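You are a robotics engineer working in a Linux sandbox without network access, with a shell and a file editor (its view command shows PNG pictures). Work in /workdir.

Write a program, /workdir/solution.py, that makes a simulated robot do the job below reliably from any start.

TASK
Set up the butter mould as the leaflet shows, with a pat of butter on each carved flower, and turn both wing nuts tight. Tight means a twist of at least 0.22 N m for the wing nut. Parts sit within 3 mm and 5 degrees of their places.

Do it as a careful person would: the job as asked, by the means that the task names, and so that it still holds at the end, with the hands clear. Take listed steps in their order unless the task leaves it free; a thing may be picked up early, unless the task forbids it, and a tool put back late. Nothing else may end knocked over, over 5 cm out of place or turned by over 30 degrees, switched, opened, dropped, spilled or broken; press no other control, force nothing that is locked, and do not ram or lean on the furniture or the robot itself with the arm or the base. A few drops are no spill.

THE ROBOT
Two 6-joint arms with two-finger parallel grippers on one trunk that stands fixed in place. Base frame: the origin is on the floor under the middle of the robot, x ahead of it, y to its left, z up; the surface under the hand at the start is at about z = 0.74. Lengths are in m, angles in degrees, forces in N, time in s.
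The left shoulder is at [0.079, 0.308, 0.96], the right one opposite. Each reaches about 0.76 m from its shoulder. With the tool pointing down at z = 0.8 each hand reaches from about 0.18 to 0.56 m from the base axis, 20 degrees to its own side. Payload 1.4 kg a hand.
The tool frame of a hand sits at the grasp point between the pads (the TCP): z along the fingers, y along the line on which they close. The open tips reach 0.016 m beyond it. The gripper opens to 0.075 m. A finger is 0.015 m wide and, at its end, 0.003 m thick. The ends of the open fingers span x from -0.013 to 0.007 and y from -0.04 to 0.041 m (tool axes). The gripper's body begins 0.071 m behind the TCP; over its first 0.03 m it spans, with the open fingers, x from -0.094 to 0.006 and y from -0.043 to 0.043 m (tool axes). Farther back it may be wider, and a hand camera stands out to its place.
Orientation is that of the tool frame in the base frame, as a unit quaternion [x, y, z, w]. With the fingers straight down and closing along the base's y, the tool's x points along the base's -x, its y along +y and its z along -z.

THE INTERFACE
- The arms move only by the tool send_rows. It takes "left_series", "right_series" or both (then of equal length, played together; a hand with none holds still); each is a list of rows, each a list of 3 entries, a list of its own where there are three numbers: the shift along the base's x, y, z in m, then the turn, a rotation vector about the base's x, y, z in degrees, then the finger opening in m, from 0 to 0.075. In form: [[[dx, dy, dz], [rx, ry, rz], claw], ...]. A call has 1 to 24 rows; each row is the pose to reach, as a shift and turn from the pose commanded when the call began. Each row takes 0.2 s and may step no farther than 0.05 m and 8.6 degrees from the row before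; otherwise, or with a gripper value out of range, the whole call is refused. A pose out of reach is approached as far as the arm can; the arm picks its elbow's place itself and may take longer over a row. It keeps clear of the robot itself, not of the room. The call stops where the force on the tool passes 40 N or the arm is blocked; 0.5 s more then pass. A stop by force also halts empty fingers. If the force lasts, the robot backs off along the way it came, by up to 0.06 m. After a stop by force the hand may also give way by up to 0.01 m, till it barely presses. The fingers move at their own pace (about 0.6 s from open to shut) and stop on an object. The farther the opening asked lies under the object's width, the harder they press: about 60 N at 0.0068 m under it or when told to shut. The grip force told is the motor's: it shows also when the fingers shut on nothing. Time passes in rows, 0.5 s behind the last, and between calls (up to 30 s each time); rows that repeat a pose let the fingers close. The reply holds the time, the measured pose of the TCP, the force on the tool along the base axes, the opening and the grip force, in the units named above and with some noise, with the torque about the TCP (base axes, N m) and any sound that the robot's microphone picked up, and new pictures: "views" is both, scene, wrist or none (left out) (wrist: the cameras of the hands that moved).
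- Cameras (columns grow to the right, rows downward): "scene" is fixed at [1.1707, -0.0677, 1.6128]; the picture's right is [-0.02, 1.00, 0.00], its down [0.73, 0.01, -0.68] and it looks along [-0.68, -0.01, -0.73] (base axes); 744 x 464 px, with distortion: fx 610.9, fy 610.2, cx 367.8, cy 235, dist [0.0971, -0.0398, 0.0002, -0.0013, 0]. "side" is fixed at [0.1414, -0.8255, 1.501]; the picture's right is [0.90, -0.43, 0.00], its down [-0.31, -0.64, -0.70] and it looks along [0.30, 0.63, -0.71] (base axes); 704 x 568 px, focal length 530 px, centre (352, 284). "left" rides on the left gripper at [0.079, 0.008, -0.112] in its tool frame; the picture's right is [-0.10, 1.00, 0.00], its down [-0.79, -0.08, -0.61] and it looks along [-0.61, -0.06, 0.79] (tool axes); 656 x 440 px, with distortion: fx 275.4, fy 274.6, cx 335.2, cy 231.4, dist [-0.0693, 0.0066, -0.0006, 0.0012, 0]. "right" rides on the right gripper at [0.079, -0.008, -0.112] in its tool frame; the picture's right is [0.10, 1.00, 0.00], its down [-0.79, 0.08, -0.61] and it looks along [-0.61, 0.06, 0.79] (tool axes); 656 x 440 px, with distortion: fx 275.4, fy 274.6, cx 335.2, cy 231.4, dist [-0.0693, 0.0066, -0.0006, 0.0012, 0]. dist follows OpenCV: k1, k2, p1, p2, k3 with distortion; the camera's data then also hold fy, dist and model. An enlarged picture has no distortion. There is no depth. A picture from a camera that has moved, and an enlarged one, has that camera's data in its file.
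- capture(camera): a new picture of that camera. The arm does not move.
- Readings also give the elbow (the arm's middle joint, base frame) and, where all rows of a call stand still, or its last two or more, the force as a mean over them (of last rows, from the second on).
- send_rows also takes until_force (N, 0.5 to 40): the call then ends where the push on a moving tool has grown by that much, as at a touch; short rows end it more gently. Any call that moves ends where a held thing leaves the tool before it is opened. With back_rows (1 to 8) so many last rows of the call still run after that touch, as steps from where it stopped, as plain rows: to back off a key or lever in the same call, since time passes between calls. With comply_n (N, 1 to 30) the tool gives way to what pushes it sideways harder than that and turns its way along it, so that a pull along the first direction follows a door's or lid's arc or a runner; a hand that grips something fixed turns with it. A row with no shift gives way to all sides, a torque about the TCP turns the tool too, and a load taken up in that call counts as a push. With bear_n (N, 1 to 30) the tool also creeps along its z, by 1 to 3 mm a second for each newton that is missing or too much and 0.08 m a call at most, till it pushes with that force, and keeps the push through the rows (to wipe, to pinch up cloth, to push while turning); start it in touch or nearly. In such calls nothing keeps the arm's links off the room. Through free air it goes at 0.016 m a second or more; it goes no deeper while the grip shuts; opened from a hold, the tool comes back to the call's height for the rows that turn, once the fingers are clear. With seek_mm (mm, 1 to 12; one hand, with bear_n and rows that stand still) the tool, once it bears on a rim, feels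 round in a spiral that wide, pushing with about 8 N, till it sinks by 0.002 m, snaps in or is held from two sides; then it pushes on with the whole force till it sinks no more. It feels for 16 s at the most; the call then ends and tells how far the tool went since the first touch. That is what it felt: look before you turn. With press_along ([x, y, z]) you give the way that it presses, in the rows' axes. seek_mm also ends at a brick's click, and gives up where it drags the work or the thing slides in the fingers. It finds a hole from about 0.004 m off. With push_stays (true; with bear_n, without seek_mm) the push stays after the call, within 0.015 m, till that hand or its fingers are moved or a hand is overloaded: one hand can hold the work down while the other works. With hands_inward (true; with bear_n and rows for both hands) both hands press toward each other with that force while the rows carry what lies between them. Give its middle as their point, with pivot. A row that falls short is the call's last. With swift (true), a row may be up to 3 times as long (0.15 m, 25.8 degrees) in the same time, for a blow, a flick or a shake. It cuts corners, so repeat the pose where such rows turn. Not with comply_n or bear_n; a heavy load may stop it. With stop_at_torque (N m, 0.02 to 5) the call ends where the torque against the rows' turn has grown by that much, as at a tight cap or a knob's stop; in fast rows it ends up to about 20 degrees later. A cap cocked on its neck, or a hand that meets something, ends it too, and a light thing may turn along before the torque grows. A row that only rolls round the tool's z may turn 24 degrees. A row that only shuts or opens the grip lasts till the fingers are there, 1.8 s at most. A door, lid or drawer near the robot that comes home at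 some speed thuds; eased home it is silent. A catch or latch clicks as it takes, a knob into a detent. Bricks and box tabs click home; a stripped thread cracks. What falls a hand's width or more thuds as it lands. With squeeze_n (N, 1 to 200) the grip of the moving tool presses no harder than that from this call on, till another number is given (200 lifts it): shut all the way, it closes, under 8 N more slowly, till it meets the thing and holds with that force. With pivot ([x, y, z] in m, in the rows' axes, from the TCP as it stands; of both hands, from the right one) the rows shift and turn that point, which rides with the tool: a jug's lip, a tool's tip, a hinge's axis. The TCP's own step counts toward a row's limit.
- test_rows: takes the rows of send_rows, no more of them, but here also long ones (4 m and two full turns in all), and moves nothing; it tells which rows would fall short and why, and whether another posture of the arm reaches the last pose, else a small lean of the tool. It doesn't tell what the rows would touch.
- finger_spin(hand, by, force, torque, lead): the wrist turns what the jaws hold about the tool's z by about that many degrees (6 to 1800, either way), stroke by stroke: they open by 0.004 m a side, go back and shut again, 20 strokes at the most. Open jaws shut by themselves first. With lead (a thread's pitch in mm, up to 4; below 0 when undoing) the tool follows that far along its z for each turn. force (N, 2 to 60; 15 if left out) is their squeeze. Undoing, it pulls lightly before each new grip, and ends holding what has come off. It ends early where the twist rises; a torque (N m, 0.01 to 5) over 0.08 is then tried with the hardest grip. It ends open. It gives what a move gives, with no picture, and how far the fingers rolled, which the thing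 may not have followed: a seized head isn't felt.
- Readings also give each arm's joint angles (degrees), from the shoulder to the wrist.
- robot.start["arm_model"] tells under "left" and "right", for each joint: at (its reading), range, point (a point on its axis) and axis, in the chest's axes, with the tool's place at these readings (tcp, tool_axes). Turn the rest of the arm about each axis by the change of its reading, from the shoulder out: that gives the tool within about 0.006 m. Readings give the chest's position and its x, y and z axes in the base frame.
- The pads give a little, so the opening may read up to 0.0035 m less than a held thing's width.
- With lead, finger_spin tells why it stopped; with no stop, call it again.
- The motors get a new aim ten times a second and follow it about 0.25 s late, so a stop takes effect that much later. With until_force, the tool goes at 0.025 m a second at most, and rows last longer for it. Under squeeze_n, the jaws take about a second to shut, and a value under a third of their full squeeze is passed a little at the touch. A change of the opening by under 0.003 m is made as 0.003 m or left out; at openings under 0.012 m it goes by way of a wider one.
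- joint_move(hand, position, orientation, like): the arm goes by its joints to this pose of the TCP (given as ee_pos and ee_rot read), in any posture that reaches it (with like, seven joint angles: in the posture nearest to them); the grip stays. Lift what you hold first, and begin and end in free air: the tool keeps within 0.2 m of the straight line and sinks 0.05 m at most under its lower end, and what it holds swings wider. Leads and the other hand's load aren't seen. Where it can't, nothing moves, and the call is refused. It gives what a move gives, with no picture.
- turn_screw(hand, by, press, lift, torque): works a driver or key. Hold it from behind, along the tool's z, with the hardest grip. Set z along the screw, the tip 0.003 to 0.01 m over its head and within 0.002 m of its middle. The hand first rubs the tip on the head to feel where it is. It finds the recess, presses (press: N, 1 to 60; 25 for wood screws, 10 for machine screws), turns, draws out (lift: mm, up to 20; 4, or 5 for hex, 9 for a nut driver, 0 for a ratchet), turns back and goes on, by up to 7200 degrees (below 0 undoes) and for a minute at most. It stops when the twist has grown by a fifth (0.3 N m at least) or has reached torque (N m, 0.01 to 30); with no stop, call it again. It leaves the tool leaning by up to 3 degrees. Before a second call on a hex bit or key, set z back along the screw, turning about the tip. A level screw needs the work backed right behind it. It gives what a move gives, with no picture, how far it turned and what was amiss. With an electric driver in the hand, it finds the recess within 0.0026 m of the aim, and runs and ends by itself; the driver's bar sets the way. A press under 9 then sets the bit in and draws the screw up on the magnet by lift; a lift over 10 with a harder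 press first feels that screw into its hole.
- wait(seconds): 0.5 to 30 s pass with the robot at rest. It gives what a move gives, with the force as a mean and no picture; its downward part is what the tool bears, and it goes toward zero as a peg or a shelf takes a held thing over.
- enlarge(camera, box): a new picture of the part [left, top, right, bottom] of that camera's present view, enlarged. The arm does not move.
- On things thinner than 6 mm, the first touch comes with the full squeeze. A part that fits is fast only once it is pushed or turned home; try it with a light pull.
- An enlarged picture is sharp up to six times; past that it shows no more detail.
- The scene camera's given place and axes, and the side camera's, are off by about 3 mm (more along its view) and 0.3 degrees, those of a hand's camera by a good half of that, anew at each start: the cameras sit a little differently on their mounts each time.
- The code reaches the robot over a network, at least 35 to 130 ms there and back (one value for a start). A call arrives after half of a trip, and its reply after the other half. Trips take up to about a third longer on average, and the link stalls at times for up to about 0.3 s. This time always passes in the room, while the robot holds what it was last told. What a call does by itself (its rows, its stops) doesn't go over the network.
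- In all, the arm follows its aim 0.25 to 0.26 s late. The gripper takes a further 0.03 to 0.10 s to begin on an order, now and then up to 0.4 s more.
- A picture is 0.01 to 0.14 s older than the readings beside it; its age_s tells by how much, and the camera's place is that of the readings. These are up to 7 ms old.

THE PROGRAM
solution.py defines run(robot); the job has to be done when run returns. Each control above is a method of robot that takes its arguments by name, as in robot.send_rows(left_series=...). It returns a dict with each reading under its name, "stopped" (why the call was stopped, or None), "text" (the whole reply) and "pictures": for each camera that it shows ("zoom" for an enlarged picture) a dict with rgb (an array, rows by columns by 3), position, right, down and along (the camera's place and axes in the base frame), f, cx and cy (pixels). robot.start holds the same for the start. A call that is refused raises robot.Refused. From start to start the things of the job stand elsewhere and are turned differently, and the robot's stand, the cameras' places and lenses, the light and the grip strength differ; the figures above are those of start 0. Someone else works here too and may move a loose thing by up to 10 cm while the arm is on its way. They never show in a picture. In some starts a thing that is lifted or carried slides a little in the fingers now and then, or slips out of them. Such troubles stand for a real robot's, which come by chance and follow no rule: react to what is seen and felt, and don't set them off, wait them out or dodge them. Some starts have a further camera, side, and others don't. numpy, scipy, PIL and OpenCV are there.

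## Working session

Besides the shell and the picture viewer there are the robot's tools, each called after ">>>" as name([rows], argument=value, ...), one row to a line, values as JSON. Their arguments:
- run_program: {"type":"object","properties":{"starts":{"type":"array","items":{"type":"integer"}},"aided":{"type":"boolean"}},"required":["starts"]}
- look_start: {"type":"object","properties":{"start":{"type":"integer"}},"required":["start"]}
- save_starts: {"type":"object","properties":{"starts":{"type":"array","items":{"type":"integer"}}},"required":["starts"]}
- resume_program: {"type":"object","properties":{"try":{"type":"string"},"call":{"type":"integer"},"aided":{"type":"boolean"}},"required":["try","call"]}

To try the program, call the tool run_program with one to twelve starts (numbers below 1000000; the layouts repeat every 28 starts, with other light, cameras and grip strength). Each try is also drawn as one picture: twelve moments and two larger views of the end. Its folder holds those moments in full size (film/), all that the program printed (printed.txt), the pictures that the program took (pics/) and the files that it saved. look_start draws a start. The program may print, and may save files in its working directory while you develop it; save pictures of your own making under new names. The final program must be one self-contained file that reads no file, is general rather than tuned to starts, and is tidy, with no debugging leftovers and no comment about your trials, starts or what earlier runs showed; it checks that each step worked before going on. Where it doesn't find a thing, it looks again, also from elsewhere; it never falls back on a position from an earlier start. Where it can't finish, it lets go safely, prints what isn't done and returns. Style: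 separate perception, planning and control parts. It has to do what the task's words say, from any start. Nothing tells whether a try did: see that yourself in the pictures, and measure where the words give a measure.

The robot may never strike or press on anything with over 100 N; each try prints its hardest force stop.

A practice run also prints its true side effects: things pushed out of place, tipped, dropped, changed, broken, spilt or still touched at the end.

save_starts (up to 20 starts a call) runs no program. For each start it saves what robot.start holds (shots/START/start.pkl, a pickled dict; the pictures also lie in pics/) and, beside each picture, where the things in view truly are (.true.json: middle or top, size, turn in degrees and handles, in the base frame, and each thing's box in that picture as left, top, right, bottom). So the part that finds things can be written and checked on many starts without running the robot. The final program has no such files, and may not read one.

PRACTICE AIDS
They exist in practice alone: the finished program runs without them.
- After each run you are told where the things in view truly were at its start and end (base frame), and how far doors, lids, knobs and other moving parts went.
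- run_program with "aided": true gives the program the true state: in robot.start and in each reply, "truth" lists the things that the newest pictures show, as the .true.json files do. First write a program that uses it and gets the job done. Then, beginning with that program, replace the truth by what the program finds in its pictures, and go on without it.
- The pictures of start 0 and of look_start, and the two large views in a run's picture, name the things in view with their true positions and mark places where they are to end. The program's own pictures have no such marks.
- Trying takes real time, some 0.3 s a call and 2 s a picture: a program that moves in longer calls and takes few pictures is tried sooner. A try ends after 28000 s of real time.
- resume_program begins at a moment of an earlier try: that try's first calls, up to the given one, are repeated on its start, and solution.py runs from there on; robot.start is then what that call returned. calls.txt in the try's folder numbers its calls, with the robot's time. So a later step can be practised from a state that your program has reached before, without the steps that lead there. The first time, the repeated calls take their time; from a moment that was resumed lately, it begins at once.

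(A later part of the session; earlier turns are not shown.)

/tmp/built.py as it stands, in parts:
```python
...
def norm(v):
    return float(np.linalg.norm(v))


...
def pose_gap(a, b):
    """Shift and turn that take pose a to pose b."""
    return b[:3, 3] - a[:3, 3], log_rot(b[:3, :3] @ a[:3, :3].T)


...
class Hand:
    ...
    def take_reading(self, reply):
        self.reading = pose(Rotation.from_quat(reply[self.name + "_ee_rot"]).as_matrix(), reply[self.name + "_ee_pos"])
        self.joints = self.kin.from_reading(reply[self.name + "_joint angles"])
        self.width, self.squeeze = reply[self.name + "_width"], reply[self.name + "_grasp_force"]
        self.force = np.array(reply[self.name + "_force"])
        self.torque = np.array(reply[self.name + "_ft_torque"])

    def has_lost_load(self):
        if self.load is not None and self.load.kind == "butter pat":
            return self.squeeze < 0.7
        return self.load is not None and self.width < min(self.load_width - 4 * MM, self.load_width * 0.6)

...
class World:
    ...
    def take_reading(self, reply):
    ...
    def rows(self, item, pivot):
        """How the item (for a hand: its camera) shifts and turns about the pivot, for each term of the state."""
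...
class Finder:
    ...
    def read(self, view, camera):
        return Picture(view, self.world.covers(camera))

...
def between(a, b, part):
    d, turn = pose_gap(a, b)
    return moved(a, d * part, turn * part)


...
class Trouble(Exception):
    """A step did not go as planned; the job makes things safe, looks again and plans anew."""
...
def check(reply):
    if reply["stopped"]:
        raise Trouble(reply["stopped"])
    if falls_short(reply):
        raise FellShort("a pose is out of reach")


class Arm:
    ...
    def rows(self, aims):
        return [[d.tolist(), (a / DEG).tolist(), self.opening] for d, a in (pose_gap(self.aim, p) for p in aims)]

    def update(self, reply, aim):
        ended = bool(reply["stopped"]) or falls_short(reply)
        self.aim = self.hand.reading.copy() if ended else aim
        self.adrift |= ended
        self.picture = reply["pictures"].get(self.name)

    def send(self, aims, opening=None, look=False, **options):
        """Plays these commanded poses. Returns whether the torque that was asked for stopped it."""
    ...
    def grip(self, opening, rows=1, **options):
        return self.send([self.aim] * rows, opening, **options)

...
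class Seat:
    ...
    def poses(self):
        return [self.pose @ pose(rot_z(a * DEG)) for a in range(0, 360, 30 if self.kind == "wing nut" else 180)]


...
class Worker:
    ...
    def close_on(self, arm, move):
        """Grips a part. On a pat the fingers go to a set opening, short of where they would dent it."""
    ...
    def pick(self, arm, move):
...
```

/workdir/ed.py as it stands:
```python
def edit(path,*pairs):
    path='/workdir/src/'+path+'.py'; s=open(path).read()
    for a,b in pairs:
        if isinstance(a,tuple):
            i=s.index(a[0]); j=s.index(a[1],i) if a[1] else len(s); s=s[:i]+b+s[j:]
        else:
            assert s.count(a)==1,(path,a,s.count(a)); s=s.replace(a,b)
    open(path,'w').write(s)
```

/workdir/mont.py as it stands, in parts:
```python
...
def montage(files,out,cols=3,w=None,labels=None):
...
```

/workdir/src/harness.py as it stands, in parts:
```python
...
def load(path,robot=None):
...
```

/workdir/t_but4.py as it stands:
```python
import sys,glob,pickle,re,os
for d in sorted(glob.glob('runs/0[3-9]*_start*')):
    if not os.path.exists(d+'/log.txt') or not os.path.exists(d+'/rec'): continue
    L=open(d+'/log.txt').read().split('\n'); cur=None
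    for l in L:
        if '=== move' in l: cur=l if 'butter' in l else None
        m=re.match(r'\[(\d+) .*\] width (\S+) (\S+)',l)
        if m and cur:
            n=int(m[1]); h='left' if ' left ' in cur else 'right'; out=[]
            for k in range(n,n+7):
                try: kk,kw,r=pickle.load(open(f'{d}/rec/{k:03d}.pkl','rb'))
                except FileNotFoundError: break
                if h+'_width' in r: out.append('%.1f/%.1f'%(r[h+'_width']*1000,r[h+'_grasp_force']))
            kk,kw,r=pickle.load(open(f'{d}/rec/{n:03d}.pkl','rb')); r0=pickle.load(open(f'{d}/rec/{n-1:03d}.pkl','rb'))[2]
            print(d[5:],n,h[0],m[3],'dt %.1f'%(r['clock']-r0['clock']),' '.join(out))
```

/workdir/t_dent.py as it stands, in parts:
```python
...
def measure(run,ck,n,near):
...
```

```bash
cd /workdir && grep -h "STOP" runs/06[2346]_*/log.txt | sed 's/\[[0-9]*\]//' | sort | uniq -c | sort -rn | head -20; grep -n "has_lost_load" -A8 src/world.py | head -40; python t_but4.py | grep -E '^06[2346]'
```

```text
      8    STOP stopped in row 4 (right hand): the torque grew by the amount asked; the commanded pose is now the measured one
      8    STOP stopped in row 1 (right hand): the held thing left the tool; the commanded pose is now the measured one
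      6    STOP stopped in row 7 (left hand): the torque grew by the amount asked; the commanded pose is now the measured one
      4    STOP stopped in row 2 (right hand): the held thing left the tool; the commanded pose is now the measured one
      3    STOP stopped in row 7 (right hand): the torque grew by the amount asked; the commanded pose is now the measured one
      1    STOP stopped in row 9 (left hand): the torque grew by the amount asked; the commanded pose is now the measured one
      1    STOP stopped in row 8 (left hand): the torque grew by the amount asked; the commanded pose is now the measured one
      1    STOP stopped in row 6 (left hand): the torque grew by the amount asked; the commanded pose is now the measured one
      1    STOP stopped in row 5 (right hand): the torque grew by the amount asked; the commanded pose is now the measured one
      1    STOP stopped in row 5 (right hand): the held thing left the tool; the commanded pose is now the measured one
      1    STOP stopped in row 5 (left hand): the torque grew by the amount asked; the commanded pose is now the measured one
      1    STOP stopped in row 5 (left hand): the held thing left the tool; the commanded pose is now the measured one
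      1    STOP stopped in row 4 (left hand): the torque grew by the amount asked; the commanded pose is now the measured one
      1    STOP stopped in row 3 (right hand): the held thing left the tool; the commanded pose is now the measured one
      1    STOP stopped in row 3 (left hand): the torque grew by the amount asked; the commanded pose is now the measured one
      1    STOP stopped in row 3 (left hand): the held thing left the tool; the commanded pose is now the measured one
      1    STOP stopped in row 14 (right hand): the held thing left the tool; the commanded pose is now the measured one
      1    STOP stopped in row 13 (left hand): the held thing left the tool; the commanded pose is now the measured one
      1    STOP stopped in row 1 (left hand): the held thing left the tool; the commanded pose is now the measured one
80:    def has_lost_load(self):
81-        if self.load is not None and self.load.kind == "butter pat":
82-            return self.squeeze < 0.7
83-        return self.load is not None and self.width < min(self.load_width - 4 * MM, self.load_width * 0.6)
84-
85-    def weight_torques(self, q):
86-        points, axes, tool = self.kin.frames(q)
87-        masses = [(1.3, (points[1] + points[2]) / 2), (1.0, (points[2] + points[3]) / 2), (0.85, points[4]),
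88-                  (0.65, apply(tool, [-0.04, 0, -0.1]))]
062_start29 192 r 44.0 dt 2.2 42.5/2.8 42.5/2.5 42.5/3.3 42.5/3.0 42.5/3.8 42.5/2.9
062_start29 212 r 64.0 dt 1.5 61.0/4.7 61.0/4.6 61.0/4.6 61.0/4.7 61.0/4.6 61.0/4.2
062_start30 180 r 44.0 dt 2.2 42.6/2.8 42.6/2.9 42.6/2.7 42.6/2.9 42.6/2.9 42.6/2.3
062_start30 198 r 44.0 dt 2.2 42.1/3.6 42.1/4.2 42.1/3.8 42.1/3.9 42.1/4.5 42.1/4.0
062_start40 169 r 44.0 dt 2.8 41.6/6.2 41.6/5.8 41.6/6.2 41.6/6.1 41.6/6.2 41.6/6.4
062_start40 185 r 64.0 dt 2.0 61.9/3.0 61.9/2.8 62.1/2.3 62.1/2.0 62.1/2.8 62.1/2.6
062_start43 237 r 44.0 dt 1.9 42.6/2.9 42.6/3.2 42.6/2.9 42.6/3.0 42.6/2.8 42.6/2.5
062_start43 256 r 44.0 dt 1.8 42.3/4.1 42.3/3.9 42.3/4.0 42.3/4.5 42.3/5.0 42.3/4.5
063_start19 211 r 44.0 dt 2.2 41.7/5.6 41.7/6.1 41.7/6.6 41.7/6.1 41.7/5.7 41.7/5.9
063_start19 230 r 64.0 dt 1.4 61.0/5.6 61.0/5.3 61.0/5.3 61.0/4.9 61.0/5.4 61.0/5.0
063_start34 231 r 44.0 dt 1.8 42.4/3.0 42.4/2.6 42.4/3.1 42.4/3.1 42.4/2.9 42.4/3.5
063_start34 249 r 44.0 dt 2.0 41.6/5.3 41.6/5.0 41.6/4.7 41.6/5.0 41.6/4.9 41.6/5.3
063_start36 196 r 44.0 dt 1.8 42.5/2.7 42.8/2.9 42.8/2.9 42.8/3.1 42.8/2.8 42.5/2.5
063_start36 212 r 44.0 dt 2.2 42.0/4.7 42.0/4.9 42.0/4.9 42.0/4.6 42.0/5.1 42.0/5.6
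063_start4 187 l 44.0 dt 1.8 42.7/2.7 42.7/3.0 42.7/2.9 42.7/3.0 42.7/2.9 42.7/2.4
064_start31 170 r 44.0 dt 1.8 41.0/8.8 41.0/8.6 41.0/8.9 41.0/8.8 41.0/9.3 41.0/8.8
064_start31 191 r 44.0 dt 2.1 41.0/9.0 40.3/12.0 40.3/12.7 40.3/12.6 40.3/12.1 40.3/12.4
064_start35 227 r 44.0 dt 1.9 42.1/4.3 42.1/3.6 42.1/3.9 42.1/3.5 42.1/4.0 42.1/3.9
064_start35 253 r 44.0 dt 2.0 42.3/11.7 42.1/4.9 42.1/4.0 42.1/4.3 42.1/4.1 42.1/3.8
064_start35 272 r 44.0 dt 1.9 41.6/5.9 41.6/5.8 41.6/5.7 41.6/5.4 41.6/5.9 41.6/6.1
064_start35 290 r 44.0 dt 2.1 40.7/0.0 40.7/0.0 52.7/0.0 52.7/0.2 60.7/0.1
064_start35 299 r 44.0 dt 2.3 41.6/0.1 41.6/0.0 53.6/0.1 53.6/0.1 74.7/0.0
064_start35 309 r 64.0 dt 1.6 60.5/6.4 60.5/6.2 60.5/6.8 60.5/6.2 60.5/6.2 60.5/6.1
064_start35 331 r 64.0 dt 1.5 61.4/3.3 61.4/3.8 61.4/3.2 61.4/3.6 61.4/4.1 61.4/3.3
064_start35 349 r 64.0 dt 1.8 61.4/3.6 61.4/3.9 61.4/4.7 61.4/4.3 61.4/4.0 61.4/3.9
064_start35 371 r 44.0 dt 1.9 41.2/0.1 41.2/0.0 53.1/0.0 53.1/0.1 61.2/0.1
064_start35 384 r 44.0 dt 1.8 42.1/0.1 42.1/0.0 54.1/0.0 54.1/0.1 61.2/0.0
064_start35 396 r 44.0 dt 1.9 40.7/0.1 40.7/0.0 52.7/0.2 52.7/0.1 74.7/0.1
064_start35 407 r 64.0 dt 1.7 60.0/8.9 59.8/8.4 59.8/8.8 59.8/8.6 59.8/8.7 59.8/8.4
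064_start35 436 r 64.0 dt 1.9 60.5/5.9 60.5/6.3 60.5/5.9 60.5/5.7 60.5/5.5 60.5/6.0
064_start35 476 r 64.0 dt 1.6 61.0/4.8 61.0/5.5 61.0/4.6 61.0/5.1 61.0/5.0 61.0/5.1
064_start35 496 r 44.0 dt 2.0 43.0/0.0 43.0/0.1 55.0/0.0 55.0/0.0 61.0/0.0
064_start35 509 r 44.0 dt 2.0 41.9/0.1 41.9/0.0 53.8/0.1 53.8/0.0 53.8/0.1
064_start38 202 r 44.0 dt 1.8 41.4/9.2 41.4/0.1 53.6/0.1 53.6/0.0 74.5/0.0
064_start38 213 r 44.0 dt 2.4 41.4/6.6 41.4/6.8 41.4/7.1 41.4/6.6 41.4/6.7 41.4/7.1
064_start38 235 r 44.0 dt 1.8 42.6/0.0 42.6/0.1 54.3/0.0 54.3/0.1 74.5/0.1
064_start38 266 r 44.0 dt 1.8 40.3/0.1 40.3/0.0 52.4/0.1 52.4/0.0 74.9/0.0
064_start38 311 r 44.0 dt 1.8 41.4/0.5 41.0/0.0 53.2/0.0 53.2/0.1 74.9/0.1
064_start38 401 r 44.0 dt 1.9 42.9/0.5 42.9/0.1 54.7/0.1 54.7/0.1 74.9/0.0
064_start38 417 r 44.0 dt 2.0 42.9/0.0 42.9/0.1 54.7/0.0 54.7/0.1 74.9/0.1
064_start38 534 r 44.0 dt 1.8 42.6/0.4 42.6/0.0 54.7/0.1 54.7/0.1 54.7/0.2
066_start42 190 r 44.0 dt 1.5 41.8/5.1 41.8/5.4 41.8/4.9 41.8/5.2 41.8/4.7 41.8/5.1
066_start42 214 r 44.0 dt 1.3 42.2/4.3 42.2/4.7 42.2/4.0 42.2/4.3 42.2/4.5 42.2/4.1
066_start63 222 r 44.0 dt 1.2 42.2/4.2 42.2/4.8 42.2/4.1 42.2/4.5 42.2/4.0 42.2/4.0
066_start63 243 r 44.0 dt 1.1 42.0/4.4 42.0/4.7 42.0/4.2 42.0/4.9 42.0/4.5 42.0/4.4
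066_start65 186 r 44.0 dt 1.5 41.8/4.6 41.8/4.8 41.8/4.8 41.8/5.0 41.8/4.4 41.8/5.1
066_start65 204 r 44.0 dt 1.4 41.8/6.2 41.8/6.2 41.6/6.3 41.6/6.2 41.6/5.9 41.6/5.5
066_start65 233 r 64.0 dt 1.2 60.9/5.4 60.9/5.1 60.9/5.0 60.9/5.6 60.9/5.0 60.9/5.3
066_start66 219 r 44.0 dt 1.6 42.1/5.0 42.1/4.3 42.1/4.8 42.1/4.0 42.1/3.7 42.1/4.5
066_start66 243 r 44.0 dt 1.0 49.0/0.0 61.2/0.1 61.2/0.1 75.0/0.0 75.0/0.1
066_start66 251 r 64.0 dt 1.4 61.0/5.1 61.0/5.1 61.0/5.4 61.0/5.4 61.0/5.0 61.0/5.1
```

```bash
cd /workdir && cat t_but4.py; cat t_dent.py; grep -n "butter" src/planning.py src/shapes.py src/world.py src/finding.py
```

```text
import sys,glob,pickle,re,os
for d in sorted(glob.glob('runs/0[3-9]*_start*')):
    if not os.path.exists(d+'/log.txt') or not os.path.exists(d+'/rec'): continue
    L=open(d+'/log.txt').read().split('\n'); cur=None
    for l in L:
        if '=== move' in l: cur=l if 'butter' in l else None
        m=re.match(r'\[(\d+) .*\] width (\S+) (\S+)',l)
        if m and cur:
            n=int(m[1]); h='left' if ' left ' in cur else 'right'; out=[]
            for k in range(n,n+7):
                try: kk,kw,r=pickle.load(open(f'{d}/rec/{k:03d}.pkl','rb'))
                except FileNotFoundError: break
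                if h+'_width' in r: out.append('%.1f/%.1f'%(r[h+'_width']*1000,r[h+'_grasp_force']))
            kk,kw,r=pickle.load(open(f'{d}/rec/{n:03d}.pkl','rb')); r0=pickle.load(open(f'{d}/rec/{n-1:03d}.pkl','rb'))[2]
            print(d[5:],n,h[0],m[3],'dt %.1f'%(r['clock']-r0['clock']),' '.join(out))
import sys; sys.path.insert(0,'src')
from harness import *
def measure(run,ck,n,near):
    best=[]
    for wd in np.arange(36,46.1,1):
      row=[]
      for ln,ht in ((64,28),(66,28),(66,30),(68,29)):
        job=load(f'runs/{run}/ck/{ck:03d}.pkl'); w=job.world
        k,kw,r=pickle.load(open(f'runs/{run}/rec/{n:03d}.pkl','rb')); w.take_reading(r)
        t=min(w.of_kind('butter pat'),key=lambda t:norm(t.pose[:2,3]-near)); t.lost=False
        t.shape=make_box('butter pat',ln/2,wd/2,ht,2).done(); w.loosen(t,spread((2,2,.1),(.1,.1,2)))
        h=w.hands['right']; v=View(r['pictures']['right']); w.observe(v,h); row.append('%.2f'%t.seen[0])
      print(run,n,wd,row)
measure('064_start35',241,243,(.46,-.37))
measure('064_start35',285,287,(.46,-.37))
measure('064_start38',229,231,(.4,-.29))
src/planning.py:146:    "butter pat": dict(seating=flat_grasps(17, [(0, 44, [(0, 0)]), (90, 64, [(0, 1.2)])]),
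src/planning.py:259:        stopover = self.REGRASP * (3 if thing.kind in ("long side", "cross board", "butter pat") else 1)
src/shapes.py:100:def make_butter(squeezed=(1, 1)):
src/shapes.py:101:    return make_box("butter pat", 32 * squeezed[0], 22 * squeezed[1], 28, 2).done()
src/shapes.py:214:    make_board("cross board", 50, 50, (-29, 29), 5.5, 23, False), make_butter(), make_block(), make_bar(), make_nut(),
src/world.py:81:        if self.load is not None and self.load.kind == "butter pat":
src/world.py:232:        self.loosen(thing, spread((0.4, 0.02, 0.4), (0.05, 3 if thing.kind == "butter pat" else 0.5, 0.05)))
src/finding.py:19:    "butter pat": [tipped("butter pat", ON_SIDE), tipped("butter pat", ON_END)],
src/finding.py:231:          (Looks(SHAPES["butter pat"], [(10, "yellow"), (34, "yellow")], 12, shift(0, 0, 8 * MM)), 2),
src/finding.py:240:              ("butter pat", "yellow", 3, zip(RESTS["butter pat"], [(2, 26), (2, 42), (2, 62)], [12] * 3, [1] * 3)),
src/finding.py:271:        loose = thing.kind in ("base", "butter pat")
src/finding.py:348:        """Tells the boards from their stand, and puts the slate under the butter."""
src/finding.py:355:        a, b = (t.pose[:3, 3] for t in world.of_kind("butter pat"))
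```

```bash
cd /workdir && cp -r src v/src_backup9 && python - <<'E'
from ed import edit
edit('control',
(('    def send(self, aims','    def aims(self'),'''    def send(self, aims, opening=None, look=False, **options):
        """Plays these commanded poses. Returns whether the torque that was asked for stopped it."""
        self.opening = self.opening if opening is None else float(np.clip(opening, 0, OPEN))
        alarms = 0
        while aims:
            part, aims = aims[:MAX_ROWS], aims[MAX_ROWS:]
            views = {"views": "wrist"} if look and not aims else {}
            reply = self.link.send_rows(**{self.name + "_series": self.rows(part)}, **views, **options)
            self.world.take_reading(reply)
            self.update(reply, part[-1])
            stop = reply["stopped"] or ""
            if "torque grew" in stop:
                return True
            if self.hand.has_lost_load():
                raise Trouble("the part has left the fingers")
            if "left the tool" in stop and LIGHT_GRIP[0] < self.hand.squeeze < LIGHT_GRIP[1] and alarms < 4:
                reached = min(range(len(part)), key=lambda i: norm(pose_gap(self.aim, part[i])[0]))
                aims, alarms = [between(self.aim, part[reached], 0.5)] + part[reached:] + aims, alarms + 1
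            else:
                check(reply)
        return False

'''),
('''CREEPS_BELOW = 36''','''LIGHT_GRIP = (2.2, 9.5)  # Such a grip may be reported as lost while it still holds.
CREEPS_BELOW = 36'''))
edit('skills',
(('    def close_on(self','    def pick(self'),'''    def close_on(self, arm, move):
        """Grips a part. On a pat the fingers go to a set opening, and come slowly by a short last step, to leave no dent."""
        if move.thing.kind != "butter pat":
            arm.grip(0, squeeze_n=200 if move.thing.kind != "wing nut" else 10 if move.width > 0.03 else 25)
            return
        for part in (0.95, 0.93, 0.905):
            arm.grip(move.width * part + 3.4 * MM, 2, squeeze_n=200)
            arm.grip(move.width * part, 2)
            if arm.hand.squeeze > LIGHT_GRIP[0]:
                return
            arm.grip(move.width + 5 * MM)

'''))
E
grep -n -B3 -A12 "\[242\]" runs/066_start66/log.txt | cut -c1-200; ls runs/066_start66/ck | tr '\n' ' '; sed -n 238,246p runs/066_start66/calls.txt | cut -c1-200
```

```text
012.pkl 014.pkl 019.pkl 029.pkl 041.pkl 053.pkl 064.pkl 074.pkl 088.pkl 107.pkl 124.pkl 143.pkl 163.pkl 177.pkl 191.pkl 206.pkl 211.pkl 215.pkl 232.pkl 243.pkl 247.pkl 265.pkl 283.pkl 299.pkl 316.pkl 337.pkl 417.pkl 434.pkl 508.pkl 238 565.9 s send_rows
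239 566.7 s send_rows
240 567.9 s send_rows
241 568.9 s send_rows
242 570.1 s send_rows
243 571.1 s send_rows
244 572.1 s send_rows
245 574.0 s send_rows
246 574.1 s enlarge
```

```bash
cd /workdir && cat > solution.py <<'E'
import numpy as np
def run(robot):
    rng=np.random.default_rng(1)
    z=[0,0,0]
    def g(w,n=2,d=z,a=z,**k):
        r=robot.send_rows(right_series=[[list(d),list(a),w/1000]]*n,**k)
        return '%.1f/%.1f%s'%(r['right_width']*1000,r['right_grasp_force'],' STOP' if r['stopped'] else '')
    from scipy.spatial.transform import Rotation as R
    y=R.from_quat(robot.start['right_ee_rot']).as_matrix()[:,1]
    off=0;yaw=0
    for i in range(60):
        o=rng.uniform(-2.5,2.5)/1000; a=rng.uniform(-4,4)
        g(61,2)
        g(61,3,y*(o-off),[0,0,a-yaw]); off=o;yaw=a
        print(i,g(45.2,2,squeeze_n=200),g(41.8),g(41.8))
E
```

```text
(no output)
```

>>> resume_program(try="066_start66", call=241)

```text
start 66: the program ran to its end; ended at 901 s after 300 calls; force stops 0; side effects: bm butter1 broken; picture: runs/067_start66/film.png
truly, at the start (base frame, m): mould base middle [0.482, 0.051, 0.8], turned -86.0 degrees; long side middle [0.374, 0.446, 0.776], turned 7.0 degrees; long side middle [0.38, 0.396, 0.776], turned 7.0 degrees; cross board middle [0.386, 0.347, 0.773], turned 7.0 degrees; cross board middle [0.392, 0.297, 0.773], turned 7.0 degrees; cross board middle [0.398, 0.247, 0.773], turned 7.0 degrees; carved plate middle [0.533, 0.374, 0.746], turned -21.0 degrees; butter pat middle [0.401, -0.21, 0.762], turned 2.0 degrees; pressing block middle [0.514, 0.254, 0.756], turned 58.0 degrees; carved plate middle [0.711, -0.362, 0.746], turned -66.0 degrees; butter pat middle [0.404, -0.296, 0.762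], turned 2.0 degrees; pressing block middle [0.528, -0.192, 0.756], turned -116.0 degrees; press bar middle [0.281, -0.263, 0.747], turned -93.0 degrees; wing nut middle [0.311, 0.105, 0.749], turned 132.0 degrees; wing nut middle [0.335, 0.007, 0.749], turned -174.0 degrees; butter slate middle [0.402, -0.253, 0.744], turned -88.0 degrees
truly, at the end (base frame, m): mould base middle [0.379, 0.043, 0.8], turned -90.0 degrees; long side middle [0.407, 0.043, 0.786], turned -90.0 degrees; long side middle [0.349, 0.043, 0.786], turned -90.0 degrees; cross board middle [0.378, 0.043, 0.789], turned 0.0 degrees; cross board middle [0.378, -0.036, 0.789], turned 0.0 degrees; cross board middle [0.378, 0.121, 0.789], turned 0.0 degrees; carved plate middle [0.378, 0.004, 0.77], turned -90.0 degrees; butter pat middle [0.377, 0.001, 0.79], turned 90.0 degrees; pressing block middle [0.514, 0.254, 0.756], turned 58.0 degrees; carved plate middle [0.379, 0.082, 0.77], turned 90.0 degrees; butter pat middle [0.403, -0.298, 0.762], turned 2.0 degrees; pressing block middle [0.528, -0.192, 0.756], turned -116.0 degrees; press bar middle [0.281, -0.263, 0.747], turned -93.0 degrees; wing nut middle [0.527, 0.464, 0.751], turned -60.0 degrees; wing nut middle [0.442, -0.42, 0.751], turned 104.0 degrees; butter slate middle [0.402, -0.253, 0.744], turned -88.0 degrees
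0 45.1/0.0 42.1/0.0 42.1/0.0
1 45.1/0.0 42.1/0.1 42.1/0.1
2 45.1/0.0 42.1/0.0 42.1/0.0
3 45.1/0.0 42.1/0.1 42.1/0.1
4 45.1/0.0 42.1/0.0 42.1/0.2
5 45.1/0.1 42.1/0.0 42.1/0.1
6 45.1/0.1 42.1/0.1 42.1/0.2
7 45.1/0.0 42.1/0.1 42.1/0.1
8 45.1/0.0 42.1/0.1 42.1/0.1
9 45.1/0.0 42.1/0.0 42.1/0.1
10 45.1/0.0 42.1/0.5 42.1/0.6
11 45.1/0.2 42.1/0.0 42.1/0.1
12 45.1/0.0 42.1/0.1 42.1/0.1
13 45.1/0.0 42.1/0.1 42.1/0.1
14 45.1/0.0 42.1/0.0 42.1/0.1
15 45.1/0.1 42.1/0.1 42.1/0.1
16 45.1/0.0 42.1/0.0 42.1/0.0
17 45.1/0.1 42.1/0.1 42.1/0.1
18 45.1/0.1 42.1/0.1 42.1/0.6
19 45.1/0.0 42.1/0.1 42.1/0.0
20 45.1/0.0 42.1/0.0 42.1/0.1
21 45.1/0.1 42.1/0.0 42.1/0.1
22 45.1/0.1 42.1/0.1 42.1/0.1
23 45.1/0.1 42.1/0.0 42.1/0.1
24 45.1/0.1 42.1/0.1 42.1/0.1
25 45.1/0.1 42.1/0.0 42.1/0.0
26 45.1/0.1 42.1/0.1 42.1/0.0
27 45.1/0.0 42.1/0.0 42.1/0.0
28 45.1/0.2 42.1/0.1 42.1/0.1
29 45.1/0.2 42.1/0.0 42.1/0.1
30 45.1/0.2 42.1/0.0 42.1/0.0
31 45.1/0.1 42.1/0.0 42.1/0.0
32 45.1/0.0 42.1/0.1 42.1/0.0
33 45.1/0.0 42.1/0.0 42.1/0.1
34 45.1/0.1 42.1/0.1 42.1/0.0
35 45.1/0.0 42.1/0.2 42.1/0.1
36 45.1/0.1 42.1/0.1 42.1/0.1
37 45.1/0.0 42.1/0.1 42.1/0.1
38 45.1/0.1 42.1/0.1 42.1/0.0
39 45.1/0.0 42.1/0.0 42.1/0.3
40 45.1/0.1 42.1/0.2 42.1/0.0
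41 45.1/0.0 42.1/0.1 42.1/0.0
42 45.1/0.0 42.1/0.0 42.1/0.1
43 45.1/0.0 42.1/0.0 42.1/0.1
44 45.1/0.1 42.1/0.1 42.1/0.0
45 45.1/0.0 42.1/0.2 42.1/0.1
46 45.1/0.0 42.1/0.0 42.1/0.0
47 45.1/0.1 42.1/0.0 42.1/0.2
48 45.1/0.0 42.1/0.1 42.1/0.0
49 45.1/0.0 42.1/0.0 42.1/0.1
50 45.1/0.0 42.1/0.0 42.1/0.0
51 45.1/0.1 42.1/0.1 42.1/0.1
52 45.1/0.0 42.1/0.1 42.1/0.1
53 45.1/0.1 42.1/0.2 42.1/0.1
54 45.1/0.0 42.1/0.0 42.1/0.0
55 45.1/0.0 42.1/0.1 42.1/0.1
56 45.1/0.0 42.1/0.1 42.1/0.0
57 45.1/0.0 42.1/0.0 42.1/0.1
58 45.1/0.1 42.1/0.0 42.1/0.0
59 45.1/0.0 42.1/0.1 42.1/0.2
```

```bash
cd /workdir && python - <<'E'
import pickle
for n in range(236,246):
    k,kw,r=pickle.load(open(f'runs/066_start66/rec/{n:03d}.pkl','rb'))
    s=kw.get('right_series'); print(n,k,s and (len(s),round(s[-1][2]*1000,1)),{a:b for a,b in kw.items() if 'series' not in a},r.get('right_width'),r.get('right_grasp_force'),r.get('clock'),r['stopped'])
E
sed -n '/\[232/,/\[251/p' runs/066_start66/log.txt | cut -c1-200
```

```text
236 send_rows (2, 61.0) {'views': 'wrist'} 0.061 0.1 563.4 None
237 send_rows (2, 61.0) {} 0.061 0.0 564.7 None
238 send_rows (2, 41.5) {'squeeze_n': 200} 0.0412 0.1 565.9 None
239 send_rows (1, 49.0) {} 0.049 0.1 566.7 None
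240 send_rows (2, 40.4) {'squeeze_n': 200} 0.04 0.1 567.9 None
241 send_rows (1, 49.0) {} 0.049 0.1 568.9 None
242 send_rows (2, 39.3) {'squeeze_n': 200} 0.0391 0.0 570.1 None
243 send_rows (1, 49.0) {} 0.049 0.0 571.1 None
244 send_rows (2, 61.0) {} 0.0612 0.1 572.1 None
245 send_rows (7, 61.0) {} 0.0612 0.1 574.0 None
[232 554s] glance side butte 1.00/58 base 0.89/692 | bad: []
[232 554s] tap (1.0, 58.0) (np.float64(0.0002475724096016804), np.float64(0.00031829022531993604))
[232 554s] placed [-1.9 1.2 -0.8] [-0.1 -0.1 0.1]
    truth [0.377, 0.001, 0.79] 90.0 0 [0.776, 0.804] est [369.2 1.8 789.4] 90.0
CK 232 663s real 122s cpu
[232 554s] === move butter pat right cost 0.7 lean 30 w 44 [397.2 -293.5 746.9] -> [370.7 81.8 798.2] True 
[233 559s] look r butte 0.62/93 | bad: []
[234 561s] look r butte 0.62/100 | bad: []
[235 562s] look r butte 0.62/102 | bad: []
[236 563s] look r butte 0.67/94 | bad: []
[237 565s] grasp miss [-0.1 0.5 -0.6] [0.3 -0.1 -0.4]
[243 571s] width 49.0 44.0
[243] TROUBLE the grip on the butter pat failed
CK 243 677s real 123s cpu
Trouble: the grip on the butter pat failed
[246 574s] spot butter pat was [397.0 -299.0 747.1] ('q 0.59 share 0.48', '[397.1 -296.9 746.7]', 4, 2) [([0.377, 0.001, 0.79], 90.0, 0), ([0.404, -0.297, 0.762], 2.0, 0)]
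[247 574s] spot butter pat was [396.8 -299.0 747.1] ('q 0.65 share 0.54', '[395.8 -294.7 747.0]', 3, 2) [([0.377, 0.001, 0.79], 90.0, 0), ([0.404, -0.297, 0.762], 2.0, 0)]
CK 247 685s real 127s cpu
[247 574s] === move butter pat right cost 1.6 lean 20 w 64 [395.8 -294.7 747.0] -> [370.9 81.8 798.3] True 
[248 581s] look r butte 0.64/89 | bad: []
[249 583s] look r butte 0.63/102 | bad: []
[250 585s] look r butte 0.64/111 | bad: []
[250 585s] grasp miss [-0.9 -0.7 0.1] [-0.2 0.0 -0.0]
[251 586s] width 61.0 64.0
```

```bash
cd /workdir && python - <<'E'
import re
s=open('t_dent.py').read()
s=s[:s.index("measure('064_start35',241")]+"measure('066_start66',232,235,(.4,-.29))\nmeasure('066_start66',247,250,(.4,-.29))\n"
exec(s)
E
python mont.py /tmp/m.png runs/066_start66/ov/235.jpg runs/066_start66/ov/236.jpg 2>&1 | tail -1; cat mont.py | head -20
```

```text
066_start66 235 36.0 ['0.79', '0.79', '0.90', '0.76']
066_start66 235 37.0 ['0.96', '0.94', '0.91', '0.84']
066_start66 235 38.0 ['0.99', '0.98', '0.90', '0.82']
066_start66 235 39.0 ['0.98', '0.96', '0.88', '0.82']
066_start66 235 40.0 ['0.97', '0.94', '0.58', '0.71']
066_start66 235 41.0 ['0.69', '0.66', '0.55', '0.45']
066_start66 235 42.0 ['0.63', '0.61', '0.56', '0.48']
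066_start66 235 43.0 ['0.62', '0.63', '0.55', '0.48']
066_start66 235 44.0 ['0.62', '0.59', '0.54', '0.46']
066_start66 235 45.0 ['0.61', '0.59', '0.53', '0.46']
066_start66 235 46.0 ['0.59', '0.59', '0.56', '0.47']
066_start66 250 36.0 ['0.82', '0.94', '0.88', '0.74']
066_start66 250 37.0 ['0.72', '0.92', '0.76', '0.63']
066_start66 250 38.0 ['0.89', '0.78', '0.82', '0.74']
066_start66 250 39.0 ['0.95', '0.83', '0.81', '0.77']
066_start66 250 40.0 ['0.96', '0.84', '0.81', '0.76']
066_start66 250 41.0 ['0.96', '0.82', '0.81', '0.76']
066_start66 250 42.0 ['0.96', '0.81', '0.76', '0.73']
066_start66 250 43.0 ['0.87', '0.76', '0.45', '0.61']
066_start66 250 44.0 ['0.67', '0.52', '0.46', '0.42']
066_start66 250 45.0 ['0.62', '0.47', '0.46', '0.40']
066_start66 250 46.0 ['0.61', '0.46', '0.58', '0.40']
ValueError: invalid literal for int() with base 10: 'runs/066_start66/ov/235.jpg'
import sys
from PIL import Image, ImageDraw
def montage(files,out,cols=3,w=None,labels=None):
    ims=[Image.open(f).convert('RGB') if isinstance(f,str) else Image.fromarray(f) for f in files]
    if w: ims=[i.resize((w,int(i.height*w/i.width)),Image.LANCZOS) for i in ims]
    W=max(i.width for i in ims);H=max(i.height for i in ims)
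    rows=(len(ims)+cols-1)//cols
    M=Image.new('RGB',(W*cols,H*rows))
    for k,i in enumerate(ims):
        M.paste(i,((k%cols)*W,(k//cols)*H))
        lab=labels[k] if labels else (files[k][-40:] if isinstance(files[k],str) else str(k))
        d=ImageDraw.Draw(M); d.rectangle([(k%cols)*W,(k//cols)*H,(k%cols)*W+6*len(lab)+4,(k//cols)*H+12],fill=(0,0,0)); d.text(((k%cols)*W+2,(k//cols)*H),lab,fill=(255,255,0))
    M.save(out)
if __name__=='__main__':
    montage(sys.argv[4:],sys.argv[1],int(sys.argv[2]),int(sys.argv[3]) or None)
```

```bash
cd /workdir && python - <<'E'
import pickle
for n in range(207,214):
    k,kw,r=pickle.load(open(f'runs/066_start66/rec/{n:03d}.pkl','rb'))
    s=kw.get('right_series'); print(n,k,s and (len(s),round(s[-1][2]*1000,1)),{a:b for a,b in kw.items() if 'series' not in a},r.get('right_width'),r.get('right_grasp_force'),r.get('clock'),r['stopped'])
E
sed -n '/^CK 206/,/\[219/p' runs/066_start66/log.txt | cut -c1-200; sed -n 208,212p runs/066_start66/calls.txt
```

```text
207 send_rows None {} 0.0529 0.0 509.6 None
208 send_rows (10, 61.0) {'views': 'wrist'} 0.061 0.1 512.4 None
209 send_rows (4, 61.0) {'views': 'wrist'} 0.061 0.0 514.3 None
210 send_rows (4, 61.0) {'views': 'wrist'} 0.061 0.1 516.0 None
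211 send_rows (2, 41.5) {'squeeze_n': 200} 0.0412 0.0 517.7 stopped in row 2 (right hand): the held thing left the tool; the commanded pose is now the measured one
212 send_rows (2, 53.2) {} 0.0531 0.1 519.2 None
213 send_rows (7, 53.2) {} 0.0531 0.1 521.2 None
CK 206 601s real 110s cpu
[206 505s] === move butter pat right cost 0.0 lean 10 w 44 [397.5 -296.3 747.2] -> [371.3 4.3 798.2] True 
[210 516s] grasp miss [0.4 0.6 -1.1] [-0.1 0.5 0.3]
  [211] STOP stopped in row 2 (right hand): the held thing left the tool; the commanded pose is now the measured one
  [211] > stopped in row 2 (right hand): the held thing left the tool; the commanded pose is now the measured one
[211] TROUBLE stopped in row 2 (right hand): the held thing left the tool; the commanded pose is now the measured one
CK 211 612s real 112s cpu
Trouble: stopped in row 2 (right hand): the held thing left the tool; the commanded pose is now the measured one
[214 521s] spot butter pat was [397.4 -296.2 747.1] ('q 0.66 share 0.48', '[397.3 -294.8 746.8]', 4, 2) [([0.401, -0.21, 0.762], 2.0, 0), ([0.404, -0.295, 0.762], 3.0, 0)]
[215 521s] spot butter pat was [397.1 -296.3 747.1] ('q 0.64 share 0.53', '[396.4 -293.1 747.2]', 3, 1) [([0.401, -0.21, 0.762], 2.0, 0), ([0.404, -0.295, 0.762], 3.0, 0)]
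CK 215 623s real 116s cpu
[215 521s] === move butter pat right cost 0.0 lean 10 w 44 [394.1 -210.5 747.1] -> [371.1 4.1 798.2] True 
[218 532s] grasp miss [-0.9 -0.4 -0.7] [-0.2 -0.0 0.1]
[219 534s] width 42.1 44.0
208 512.4 s send_rows
209 514.3 s send_rows
210 516.0 s send_rows
211 517.7 s send_rows
212 519.2 s send_rows
```

>>> resume_program(try="066_start66", call=210)

```text
start 66: the program ran to its end; ended at 849 s after 300 calls; force stops 0; side effects: bm butter1 broken; picture: runs/068_start66/film.png
truly, at the start (base frame, m): mould base middle [0.482, 0.051, 0.8], turned -86.0 degrees; long side middle [0.374, 0.446, 0.776], turned 7.0 degrees; long side middle [0.38, 0.396, 0.776], turned 7.0 degrees; cross board middle [0.386, 0.347, 0.773], turned 7.0 degrees; cross board middle [0.392, 0.297, 0.773], turned 7.0 degrees; cross board middle [0.398, 0.247, 0.773], turned 7.0 degrees; carved plate middle [0.533, 0.374, 0.746], turned -21.0 degrees; butter pat middle [0.401, -0.21, 0.762], turned 2.0 degrees; pressing block middle [0.514, 0.254, 0.756], turned 58.0 degrees; carved plate middle [0.711, -0.362, 0.746], turned -66.0 degrees; butter pat middle [0.404, -0.296, 0.762], turned 2.0 degrees; pressing block middle [0.528, -0.192, 0.756], turned -116.0 degrees; press bar middle [0.281, -0.263, 0.747], turned -93.0 degrees; wing nut middle [0.311, 0.105, 0.749], turned 132.0 degrees; wing nut middle [0.335, 0.007, 0.749], turned -174.0 degrees; butter slate middle [0.402, -0.253, 0.744], turned -88.0 degrees
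truly, at the end (base frame, m): mould base middle [0.379, 0.043, 0.8], turned -90.0 degrees; long side middle [0.408, 0.043, 0.786], turned -90.0 degrees; long side middle [0.35, 0.044, 0.786], turned -90.0 degrees; cross board middle [0.379, 0.043, 0.789], turned 0.0 degrees; cross board middle [0.379, -0.034, 0.789], turned 0.0 degrees; cross board middle [0.38, 0.122, 0.789], turned 0.0 degrees; carved plate middle [0.379, 0.004, 0.77], turned -90.0 degrees; butter pat middle [0.401, -0.21, 0.762], turned 2.0 degrees; pressing block middle [0.514, 0.254, 0.756], turned 58.0 degrees; carved plate middle [0.379, 0.082, 0.77], turned 90.0 degrees; butter pat middle [0.404, -0.295, 0.762], turned 4.0 degrees; pressing block middle [0.528, -0.192, 0.756], turned -116.0 degrees; press bar middle [0.281, -0.263, 0.747], turned -93.0 degrees; wing nut middle [0.527, 0.464, 0.751], turned -60.0 degrees; wing nut middle [0.442, -0.42, 0.751], turned 104.0 degrees; butter slate middle [0.402, -0.253, 0.744], turned -88.0 degrees
0 45.1/0.9 41.2/10.5 41.2/10.4
1 45.3/0.0 41.4/0.0 STOP 41.4/0.1
2 45.5/0.0 41.4/0.0 41.4/0.0
3 45.5/0.0 41.4/0.1 41.4/0.0
4 45.5/0.1 41.4/0.0 41.4/0.1
5 45.5/0.0 41.4/0.0 41.4/0.1
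6 45.5/0.0 41.4/0.3 41.4/0.1
7 45.5/0.0 41.4/0.0 41.4/0.1
8 45.5/0.0 41.4/0.4 41.4/0.4
9 45.5/0.0 41.4/0.0 41.4/0.1
10 45.5/0.1 41.4/0.1 41.4/0.1
11 45.5/0.0 41.4/0.0 41.4/0.0
12 45.5/0.0 41.4/0.5 41.4/0.1
13 45.5/0.1 41.4/0.1 41.4/0.1
14 45.5/0.1 41.4/0.0 41.4/0.1
15 45.5/0.2 41.4/0.1 41.4/0.1
16 45.5/0.2 41.4/0.1 41.4/0.1
17 45.5/0.0 41.4/0.0 41.4/0.0
18 45.5/0.1 41.4/0.0 41.4/0.1
19 45.5/0.0 41.4/0.0 41.4/0.0
20 45.5/0.0 41.4/0.0 41.4/0.0
21 45.5/0.0 41.4/0.1 41.4/0.1
22 45.5/0.1 41.4/0.1 41.4/0.1
23 45.5/0.0 41.4/0.0 41.4/0.1
24 45.5/0.0 41.4/0.0 41.4/0.1
25 45.5/0.1 41.4/0.1 41.4/0.1
26 45.5/0.0 41.4/0.0 41.4/0.0
27 45.5/0.1 41.4/0.1 41.4/0.0
28 45.5/0.1 41.4/0.0 41.4/0.0
29 45.5/0.0 41.4/0.1 41.4/0.0
30 45.5/0.1 41.4/0.0 41.4/0.2
31 45.5/0.1 41.4/0.0 41.4/0.2
32 45.5/0.0 41.4/0.0 41.4/0.0
33 45.5/0.1 41.4/0.1 41.4/0.0
34 45.5/0.0 41.4/0.0 41.4/0.0
35 45.5/0.1 41.4/0.1 41.4/0.0
36 45.5/0.0 41.4/0.1 41.4/0.0
37 45.5/0.0 41.4/0.0 41.4/0.0
38 45.5/0.2 41.4/0.2 41.4/0.1
39 45.5/0.1 41.4/0.1 41.4/0.0
40 45.5/0.1 41.4/0.2 41.4/0.1
41 45.5/0.0 41.4/0.2 41.4/0.1
42 45.5/0.2 41.4/0.1 41.4/0.1
43 45.5/0.0 41.4/0.1 41.4/0.0
44 45.5/0.0 41.4/0.0 41.4/0.1
45 45.5/0.0 41.4/0.1 41.4/0.1
46 45.5/0.0 41.4/0.0 41.4/0.1
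47 45.5/0.0 41.4/0.1 41.4/0.1
48 45.5/0.0 41.4/0.1 41.4/0.1
49 45.5/0.2 41.4/0.0 41.4/0.0
50 45.5/0.0 41.4/0.1 41.4/0.1
51 45.5/0.1 41.4/0.1 41.4/0.0
52 45.5/0.1 41.6/0.2 41.6/0.4
53 45.5/0.0 41.6/0.1 41.6/0.1
54 45.5/0.1 41.6/0.6 41.6/0.0
55 45.5/0.0 41.6/0.1 41.6/0.2
56 45.5/0.1 41.6/0.3 41.6/0.1
57 45.5/0.0 41.6/0.1 41.6/0.0
58 45.5/0.1 41.6/0.0 41.6/0.0
59 45.5/0.0 41.6/0.2 41.6/0.1
```

```bash
cd /workdir && cat > solution.py <<'E'
import numpy as np, math
def run(robot):
    rng=np.random.default_rng(1)
    z=[0,0,0]; S={'w':robot.start['right_width']*1000,'ask':61}
    def g(w,n=2,d=z,a=z,**k):
        r=robot.send_rows(right_series=[[list(d),list(a),w/1000]]*n,**k)
        S['w']=r['right_width']*1000; S['f']=r['right_grasp_force']
        return '%.1f>%.1f/%.1f%s'%(w,r['right_width']*1000,r['right_grasp_force'],' STOP' if r['stopped'] else '')
    from scipy.spatial.transform import Rotation as R
    y=R.from_quat(robot.start['right_ee_rot']).as_matrix()[:,1]
    off=0;yaw=0
    for i in range(40):
        o=rng.uniform(-2.5,2.5)/1000; a=rng.uniform(-4,4)
        g(61,2)
        g(61,3,y*(o-off),[0,0,a-yaw]); off=o;yaw=a
        out=[g(S['w']-math.ceil(S['w']-43.56),2,squeeze_n=200)]
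        for k in range(4):
            if S['f']>2: break
            g(S['w']+4,1); out.append(g(S['w']-5))
        print(i,*out)
E
```

```text
(no output)
```

>>> resume_program(try="066_start66", call=210)

```text
start 66: the program ran to its end; ended at 984 s after 422 calls; force stops 0; side effects: bm butter1 broken; picture: runs/069_start66/film.png
truly, at the start (base frame, m): mould base middle [0.482, 0.051, 0.8], turned -86.0 degrees; long side middle [0.374, 0.446, 0.776], turned 7.0 degrees; long side middle [0.38, 0.396, 0.776], turned 7.0 degrees; cross board middle [0.386, 0.347, 0.773], turned 7.0 degrees; cross board middle [0.392, 0.297, 0.773], turned 7.0 degrees; cross board middle [0.398, 0.247, 0.773], turned 7.0 degrees; carved plate middle [0.533, 0.374, 0.746], turned -21.0 degrees; butter pat middle [0.401, -0.21, 0.762], turned 2.0 degrees; pressing block middle [0.514, 0.254, 0.756], turned 58.0 degrees; carved plate middle [0.711, -0.362, 0.746], turned -66.0 degrees; butter pat middle [0.404, -0.296, 0.762], turned 2.0 degrees; pressing block middle [0.528, -0.192, 0.756], turned -116.0 degrees; press bar middle [0.281, -0.263, 0.747], turned -93.0 degrees; wing nut middle [0.311, 0.105, 0.749], turned 132.0 degrees; wing nut middle [0.335, 0.007, 0.749], turned -174.0 degrees; butter slate middle [0.402, -0.253, 0.744], turned -88.0 degrees
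truly, at the end (base frame, m): mould base middle [0.379, 0.043, 0.8], turned -90.0 degrees; long side middle [0.408, 0.043, 0.786], turned -90.0 degrees; long side middle [0.35, 0.044, 0.786], turned -90.0 degrees; cross board middle [0.379, 0.043, 0.789], turned 0.0 degrees; cross board middle [0.379, -0.034, 0.789], turned 0.0 degrees; cross board middle [0.38, 0.122, 0.789], turned 0.0 degrees; carved plate middle [0.379, 0.004, 0.77], turned -90.0 degrees; butter pat middle [0.401, -0.21, 0.762], turned 2.0 degrees; pressing block middle [0.514, 0.254, 0.756], turned 58.0 degrees; carved plate middle [0.379, 0.082, 0.77], turned 90.0 degrees; butter pat middle [0.404, -0.295, 0.762], turned 3.0 degrees; pressing block middle [0.528, -0.192, 0.756], turned -116.0 degrees; press bar middle [0.281, -0.263, 0.747], turned -93.0 degrees; wing nut middle [0.527, 0.464, 0.751], turned -60.0 degrees; wing nut middle [0.442, -0.42, 0.751], turned 104.0 degrees; butter slate middle [0.402, -0.253, 0.744], turned -88.0 degrees
0.5/0.7 39.4>39.3/0.1
6 43.4>43.2/0.1 42.4>42.3/0.1 41.2>41.4/0.1 40.3>40.3/0.1 39.4>39.3/0.0
7 43.4>43.2/0.0 42.4>42.3/0.0 41.2>41.4/0.0 40.3>40.3/0.1 39.4>39.3/0.1
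8 43.4>43.2/0.1 42.4>42.3/0.1 41.2>41.4/0.1 40.3>40.3/0.0 39.4>39.3/0.0
9 43.4>43.2/0.0 42.4>42.3/0.2 41.2>41.4/0.0 40.3>40.3/0.0 39.4>39.3/0.1
10 43.4>43.2/0.0 42.4>42.3/0.1 41.2>41.4/0.0 40.3>40.3/0.0 39.4>39.3/0.0
11 43.4>43.2/0.1 42.4>42.3/0.0 41.2>41.4/0.1 40.3>40.3/0.0 39.4>39.3/0.1
12 43.4>43.2/0.0 42.4>42.3/0.0 41.2>41.4/0.0 40.3>40.3/0.0 39.4>39.3/0.0
13 43.4>43.2/0.1 42.4>42.3/0.2 41.2>41.4/0.1 40.3>40.3/0.1 39.4>39.3/0.0
14 43.4>43.2/0.0 42.4>42.3/0.0 41.2>41.4/0.2 40.3>40.5/0.2 39.4>39.3/0.1
15 43.4>43.5/0.1 42.4>42.3/0.2 41.5>41.4/0.1 40.3>40.5/0.0 39.4>39.3/0.0
16 43.4>43.5/0.2 42.4>42.3/0.0 41.5>41.4/0.1 40.3>40.5/0.0 39.4>39.3/0.1
17 43.4>43.5/0.0 42.4>42.3/0.1 41.5>41.4/0.1 40.3>40.5/0.1 39.4>39.3/0.1
18 43.4>43.5/0.1 42.4>42.3/0.1 41.5>41.4/0.1 40.3>40.5/0.1 39.4>39.3/0.1
19 43.4>43.5/0.1 42.4>42.3/0.1 41.5>41.4/0.1 40.3>40.5/0.0 39.4>39.3/0.0
20 43.4>43.5/0.0 42.4>42.3/0.1 41.5>41.4/0.0 40.3>40.5/0.1 39.4>39.3/0.1
21 43.4>43.5/0.1 42.4>42.3/0.0 41.5>41.4/0.1 40.3>40.5/0.1 39.4>39.3/0.1
22 43.4>43.5/0.1 42.4>42.3/0.0 41.5>41.4/0.0 40.3>40.5/0.1 39.4>39.3/0.0
23 43.4>43.5/0.0 42.4>42.3/0.1 41.5>41.4/0.1 40.3>40.5/0.0 39.4>39.3/0.0
24 43.4>43.5/0.2 42.4>42.3/0.1 41.5>41.4/0.0 40.3>40.5/0.0 39.4>39.3/0.4
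25 43.4>43.5/0.1 42.4>42.3/0.1 41.5>41.4/0.0 40.3>40.5/0.1 39.4>39.3/0.1
26 43.4>43.5/0.0 42.4>42.3/0.1 41.5>41.4/0.1 40.3>40.5/0.0 39.4>39.3/0.2
27 43.4>43.5/0.1 42.4>42.3/0.0 41.5>41.4/0.1 40.3>40.5/0.1 39.4>39.3/0.1
28 43.4>43.5/0.1 42.4>42.3/0.0 41.5>41.4/0.1 40.3>40.5/0.0 39.4>39.3/0.0
29 43.4>43.5/0.1 42.4>42.3/0.0 41.5>41.4/0.0 40.3>40.5/0.1 39.4>39.3/0.0
30 43.4>43.5/0.1 42.4>42.3/0.0 41.5>41.4/0.0 40.3>40.5/0.2 39.4>39.3/0.3
31 43.4>43.5/0.0 42.4>42.3/0.2 41.5>41.4/0.0 40.3>40.5/0.0 39.4>39.3/0.0
32 43.4>43.5/0.1 42.4>42.3/0.1 41.5>41.4/0.1 40.3>40.5/0.0 39.4>39.6/0.1
33 43.4>43.5/0.1 42.6>42.6/0.1 41.5>41.4/0.1 40.5>40.5/0.0 39.4>39.6/0.1
34 43.4>43.5/0.0 42.6>42.6/0.0 41.5>41.4/0.1 40.5>40.5/0.1 39.4>39.6/0.1
35 43.4>43.5/0.0 42.6>42.6/0.1 41.5>41.4/0.0 40.5>40.5/0.0 39.4>39.6/0.4
36 43.4>43.5/0.2 42.6>42.6/0.1 41.5>41.4/0.0 40.5>40.5/0.0 39.4>39.6/0.0
37 43.4>43.5/0.0 42.6>42.6/0.1 41.5>41.4/0.1 40.5>40.5/0.1 39.4>39.6/0.1
38 43.5>43.5/0.0 42.6>42.6/0.0 41.5>41.4/0.0 40.5>40.5/0.1 39.4>39.6/0.0
39 43.5>43.5/0.1 42.6>42.6/0.0 41.5>41.4/0.1 40.5>40.5/0.2 39.4>39.6/0.1
```

```bash
cd /workdir && head -8 runs/069_start66/printed.txt; ls runs/069_start66 runs/069_start66/film
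```

```text
0 43.0>42.8/5.7 STOP
1 42.7>42.6/6.0 STOP
2 43.5>43.7/0.0 42.8>42.8/0.0 41.7>41.9/0.3 40.8>40.9/0.1 39.9>40.0/1.1
3 43.2>43.0/0.2 42.1>42.1/0.0 41.0>41.2/0.5 40.1>40.3/1.1 39.4>39.6/2.1
4 43.5>43.7/0.1 42.6>42.6/0.1 41.7>41.6/0.0 40.5>39.1/4.6
5 43.2>43.2/0.1 42.1>42.1/0.1 41.2>41.2/0.1 40.3>40.5/0.7 39.4>39.3/0.1
6 43.4>43.2/0.1 42.4>42.3/0.1 41.2>41.4/0.1 40.3>40.3/0.1 39.4>39.3/0.0
7 43.4>43.2/0.0 42.4>42.3/0.0 41.2>41.4/0.0 40.3>40.3/0.1 39.4>39.3/0.1
runs/069_start66:
calls.txt
film
film.png
pics
printed.txt
solution.py

runs/069_start66/film:
00_514s.png
01_542s.png
02_571s.png
03_635s.png
04_669s.png
05_704s.png
06_741s.png
07_781s.png
08_823s.png
09_912s.png
10_961s.png
11_984s.png
```

```bash
cd /workdir && python - <<'E'
import pickle,cv2,numpy as np
from mont import montage
ims=[]
for run,n in (('066_start66',210),('066_start66',218),('066_start66',235)):
    k,kw,r=pickle.load(open(f'runs/{run}/rec/{n:03d}.pkl','rb'))
    ims.append(cv2.resize(r['pictures']['right']['rgb'][120:440,130:560],None,fx=1.5,fy=1.5,interpolation=cv2.INTER_CUBIC))
    print(r['right_ee_pos'],r['right_ee_rot'],r['right_force'],r['right_ft_torque'])
ims.append('runs/069_start66/film/01_542s.png')
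montage(ims,'/tmp/m.png',2,700)
E
```

```text
[0.403, -0.295, 0.7806] [-0.05, 0.993, -0.005, 0.108] [-0.6, 0.1, -0.1] [-0.02, 0.0, 0.02]
[0.3983, -0.2073, 0.7818] [-0.044, 0.993, -0.005, 0.112] [0.1, -0.4, -0.5] [0.01, 0.0, 0.0]
[0.3979, -0.2934, 0.7845] [-0.043, 0.958, -0.004, 0.285] [0.2, 0.4, 2.4] [0.01, 0.06, -0.03]
```

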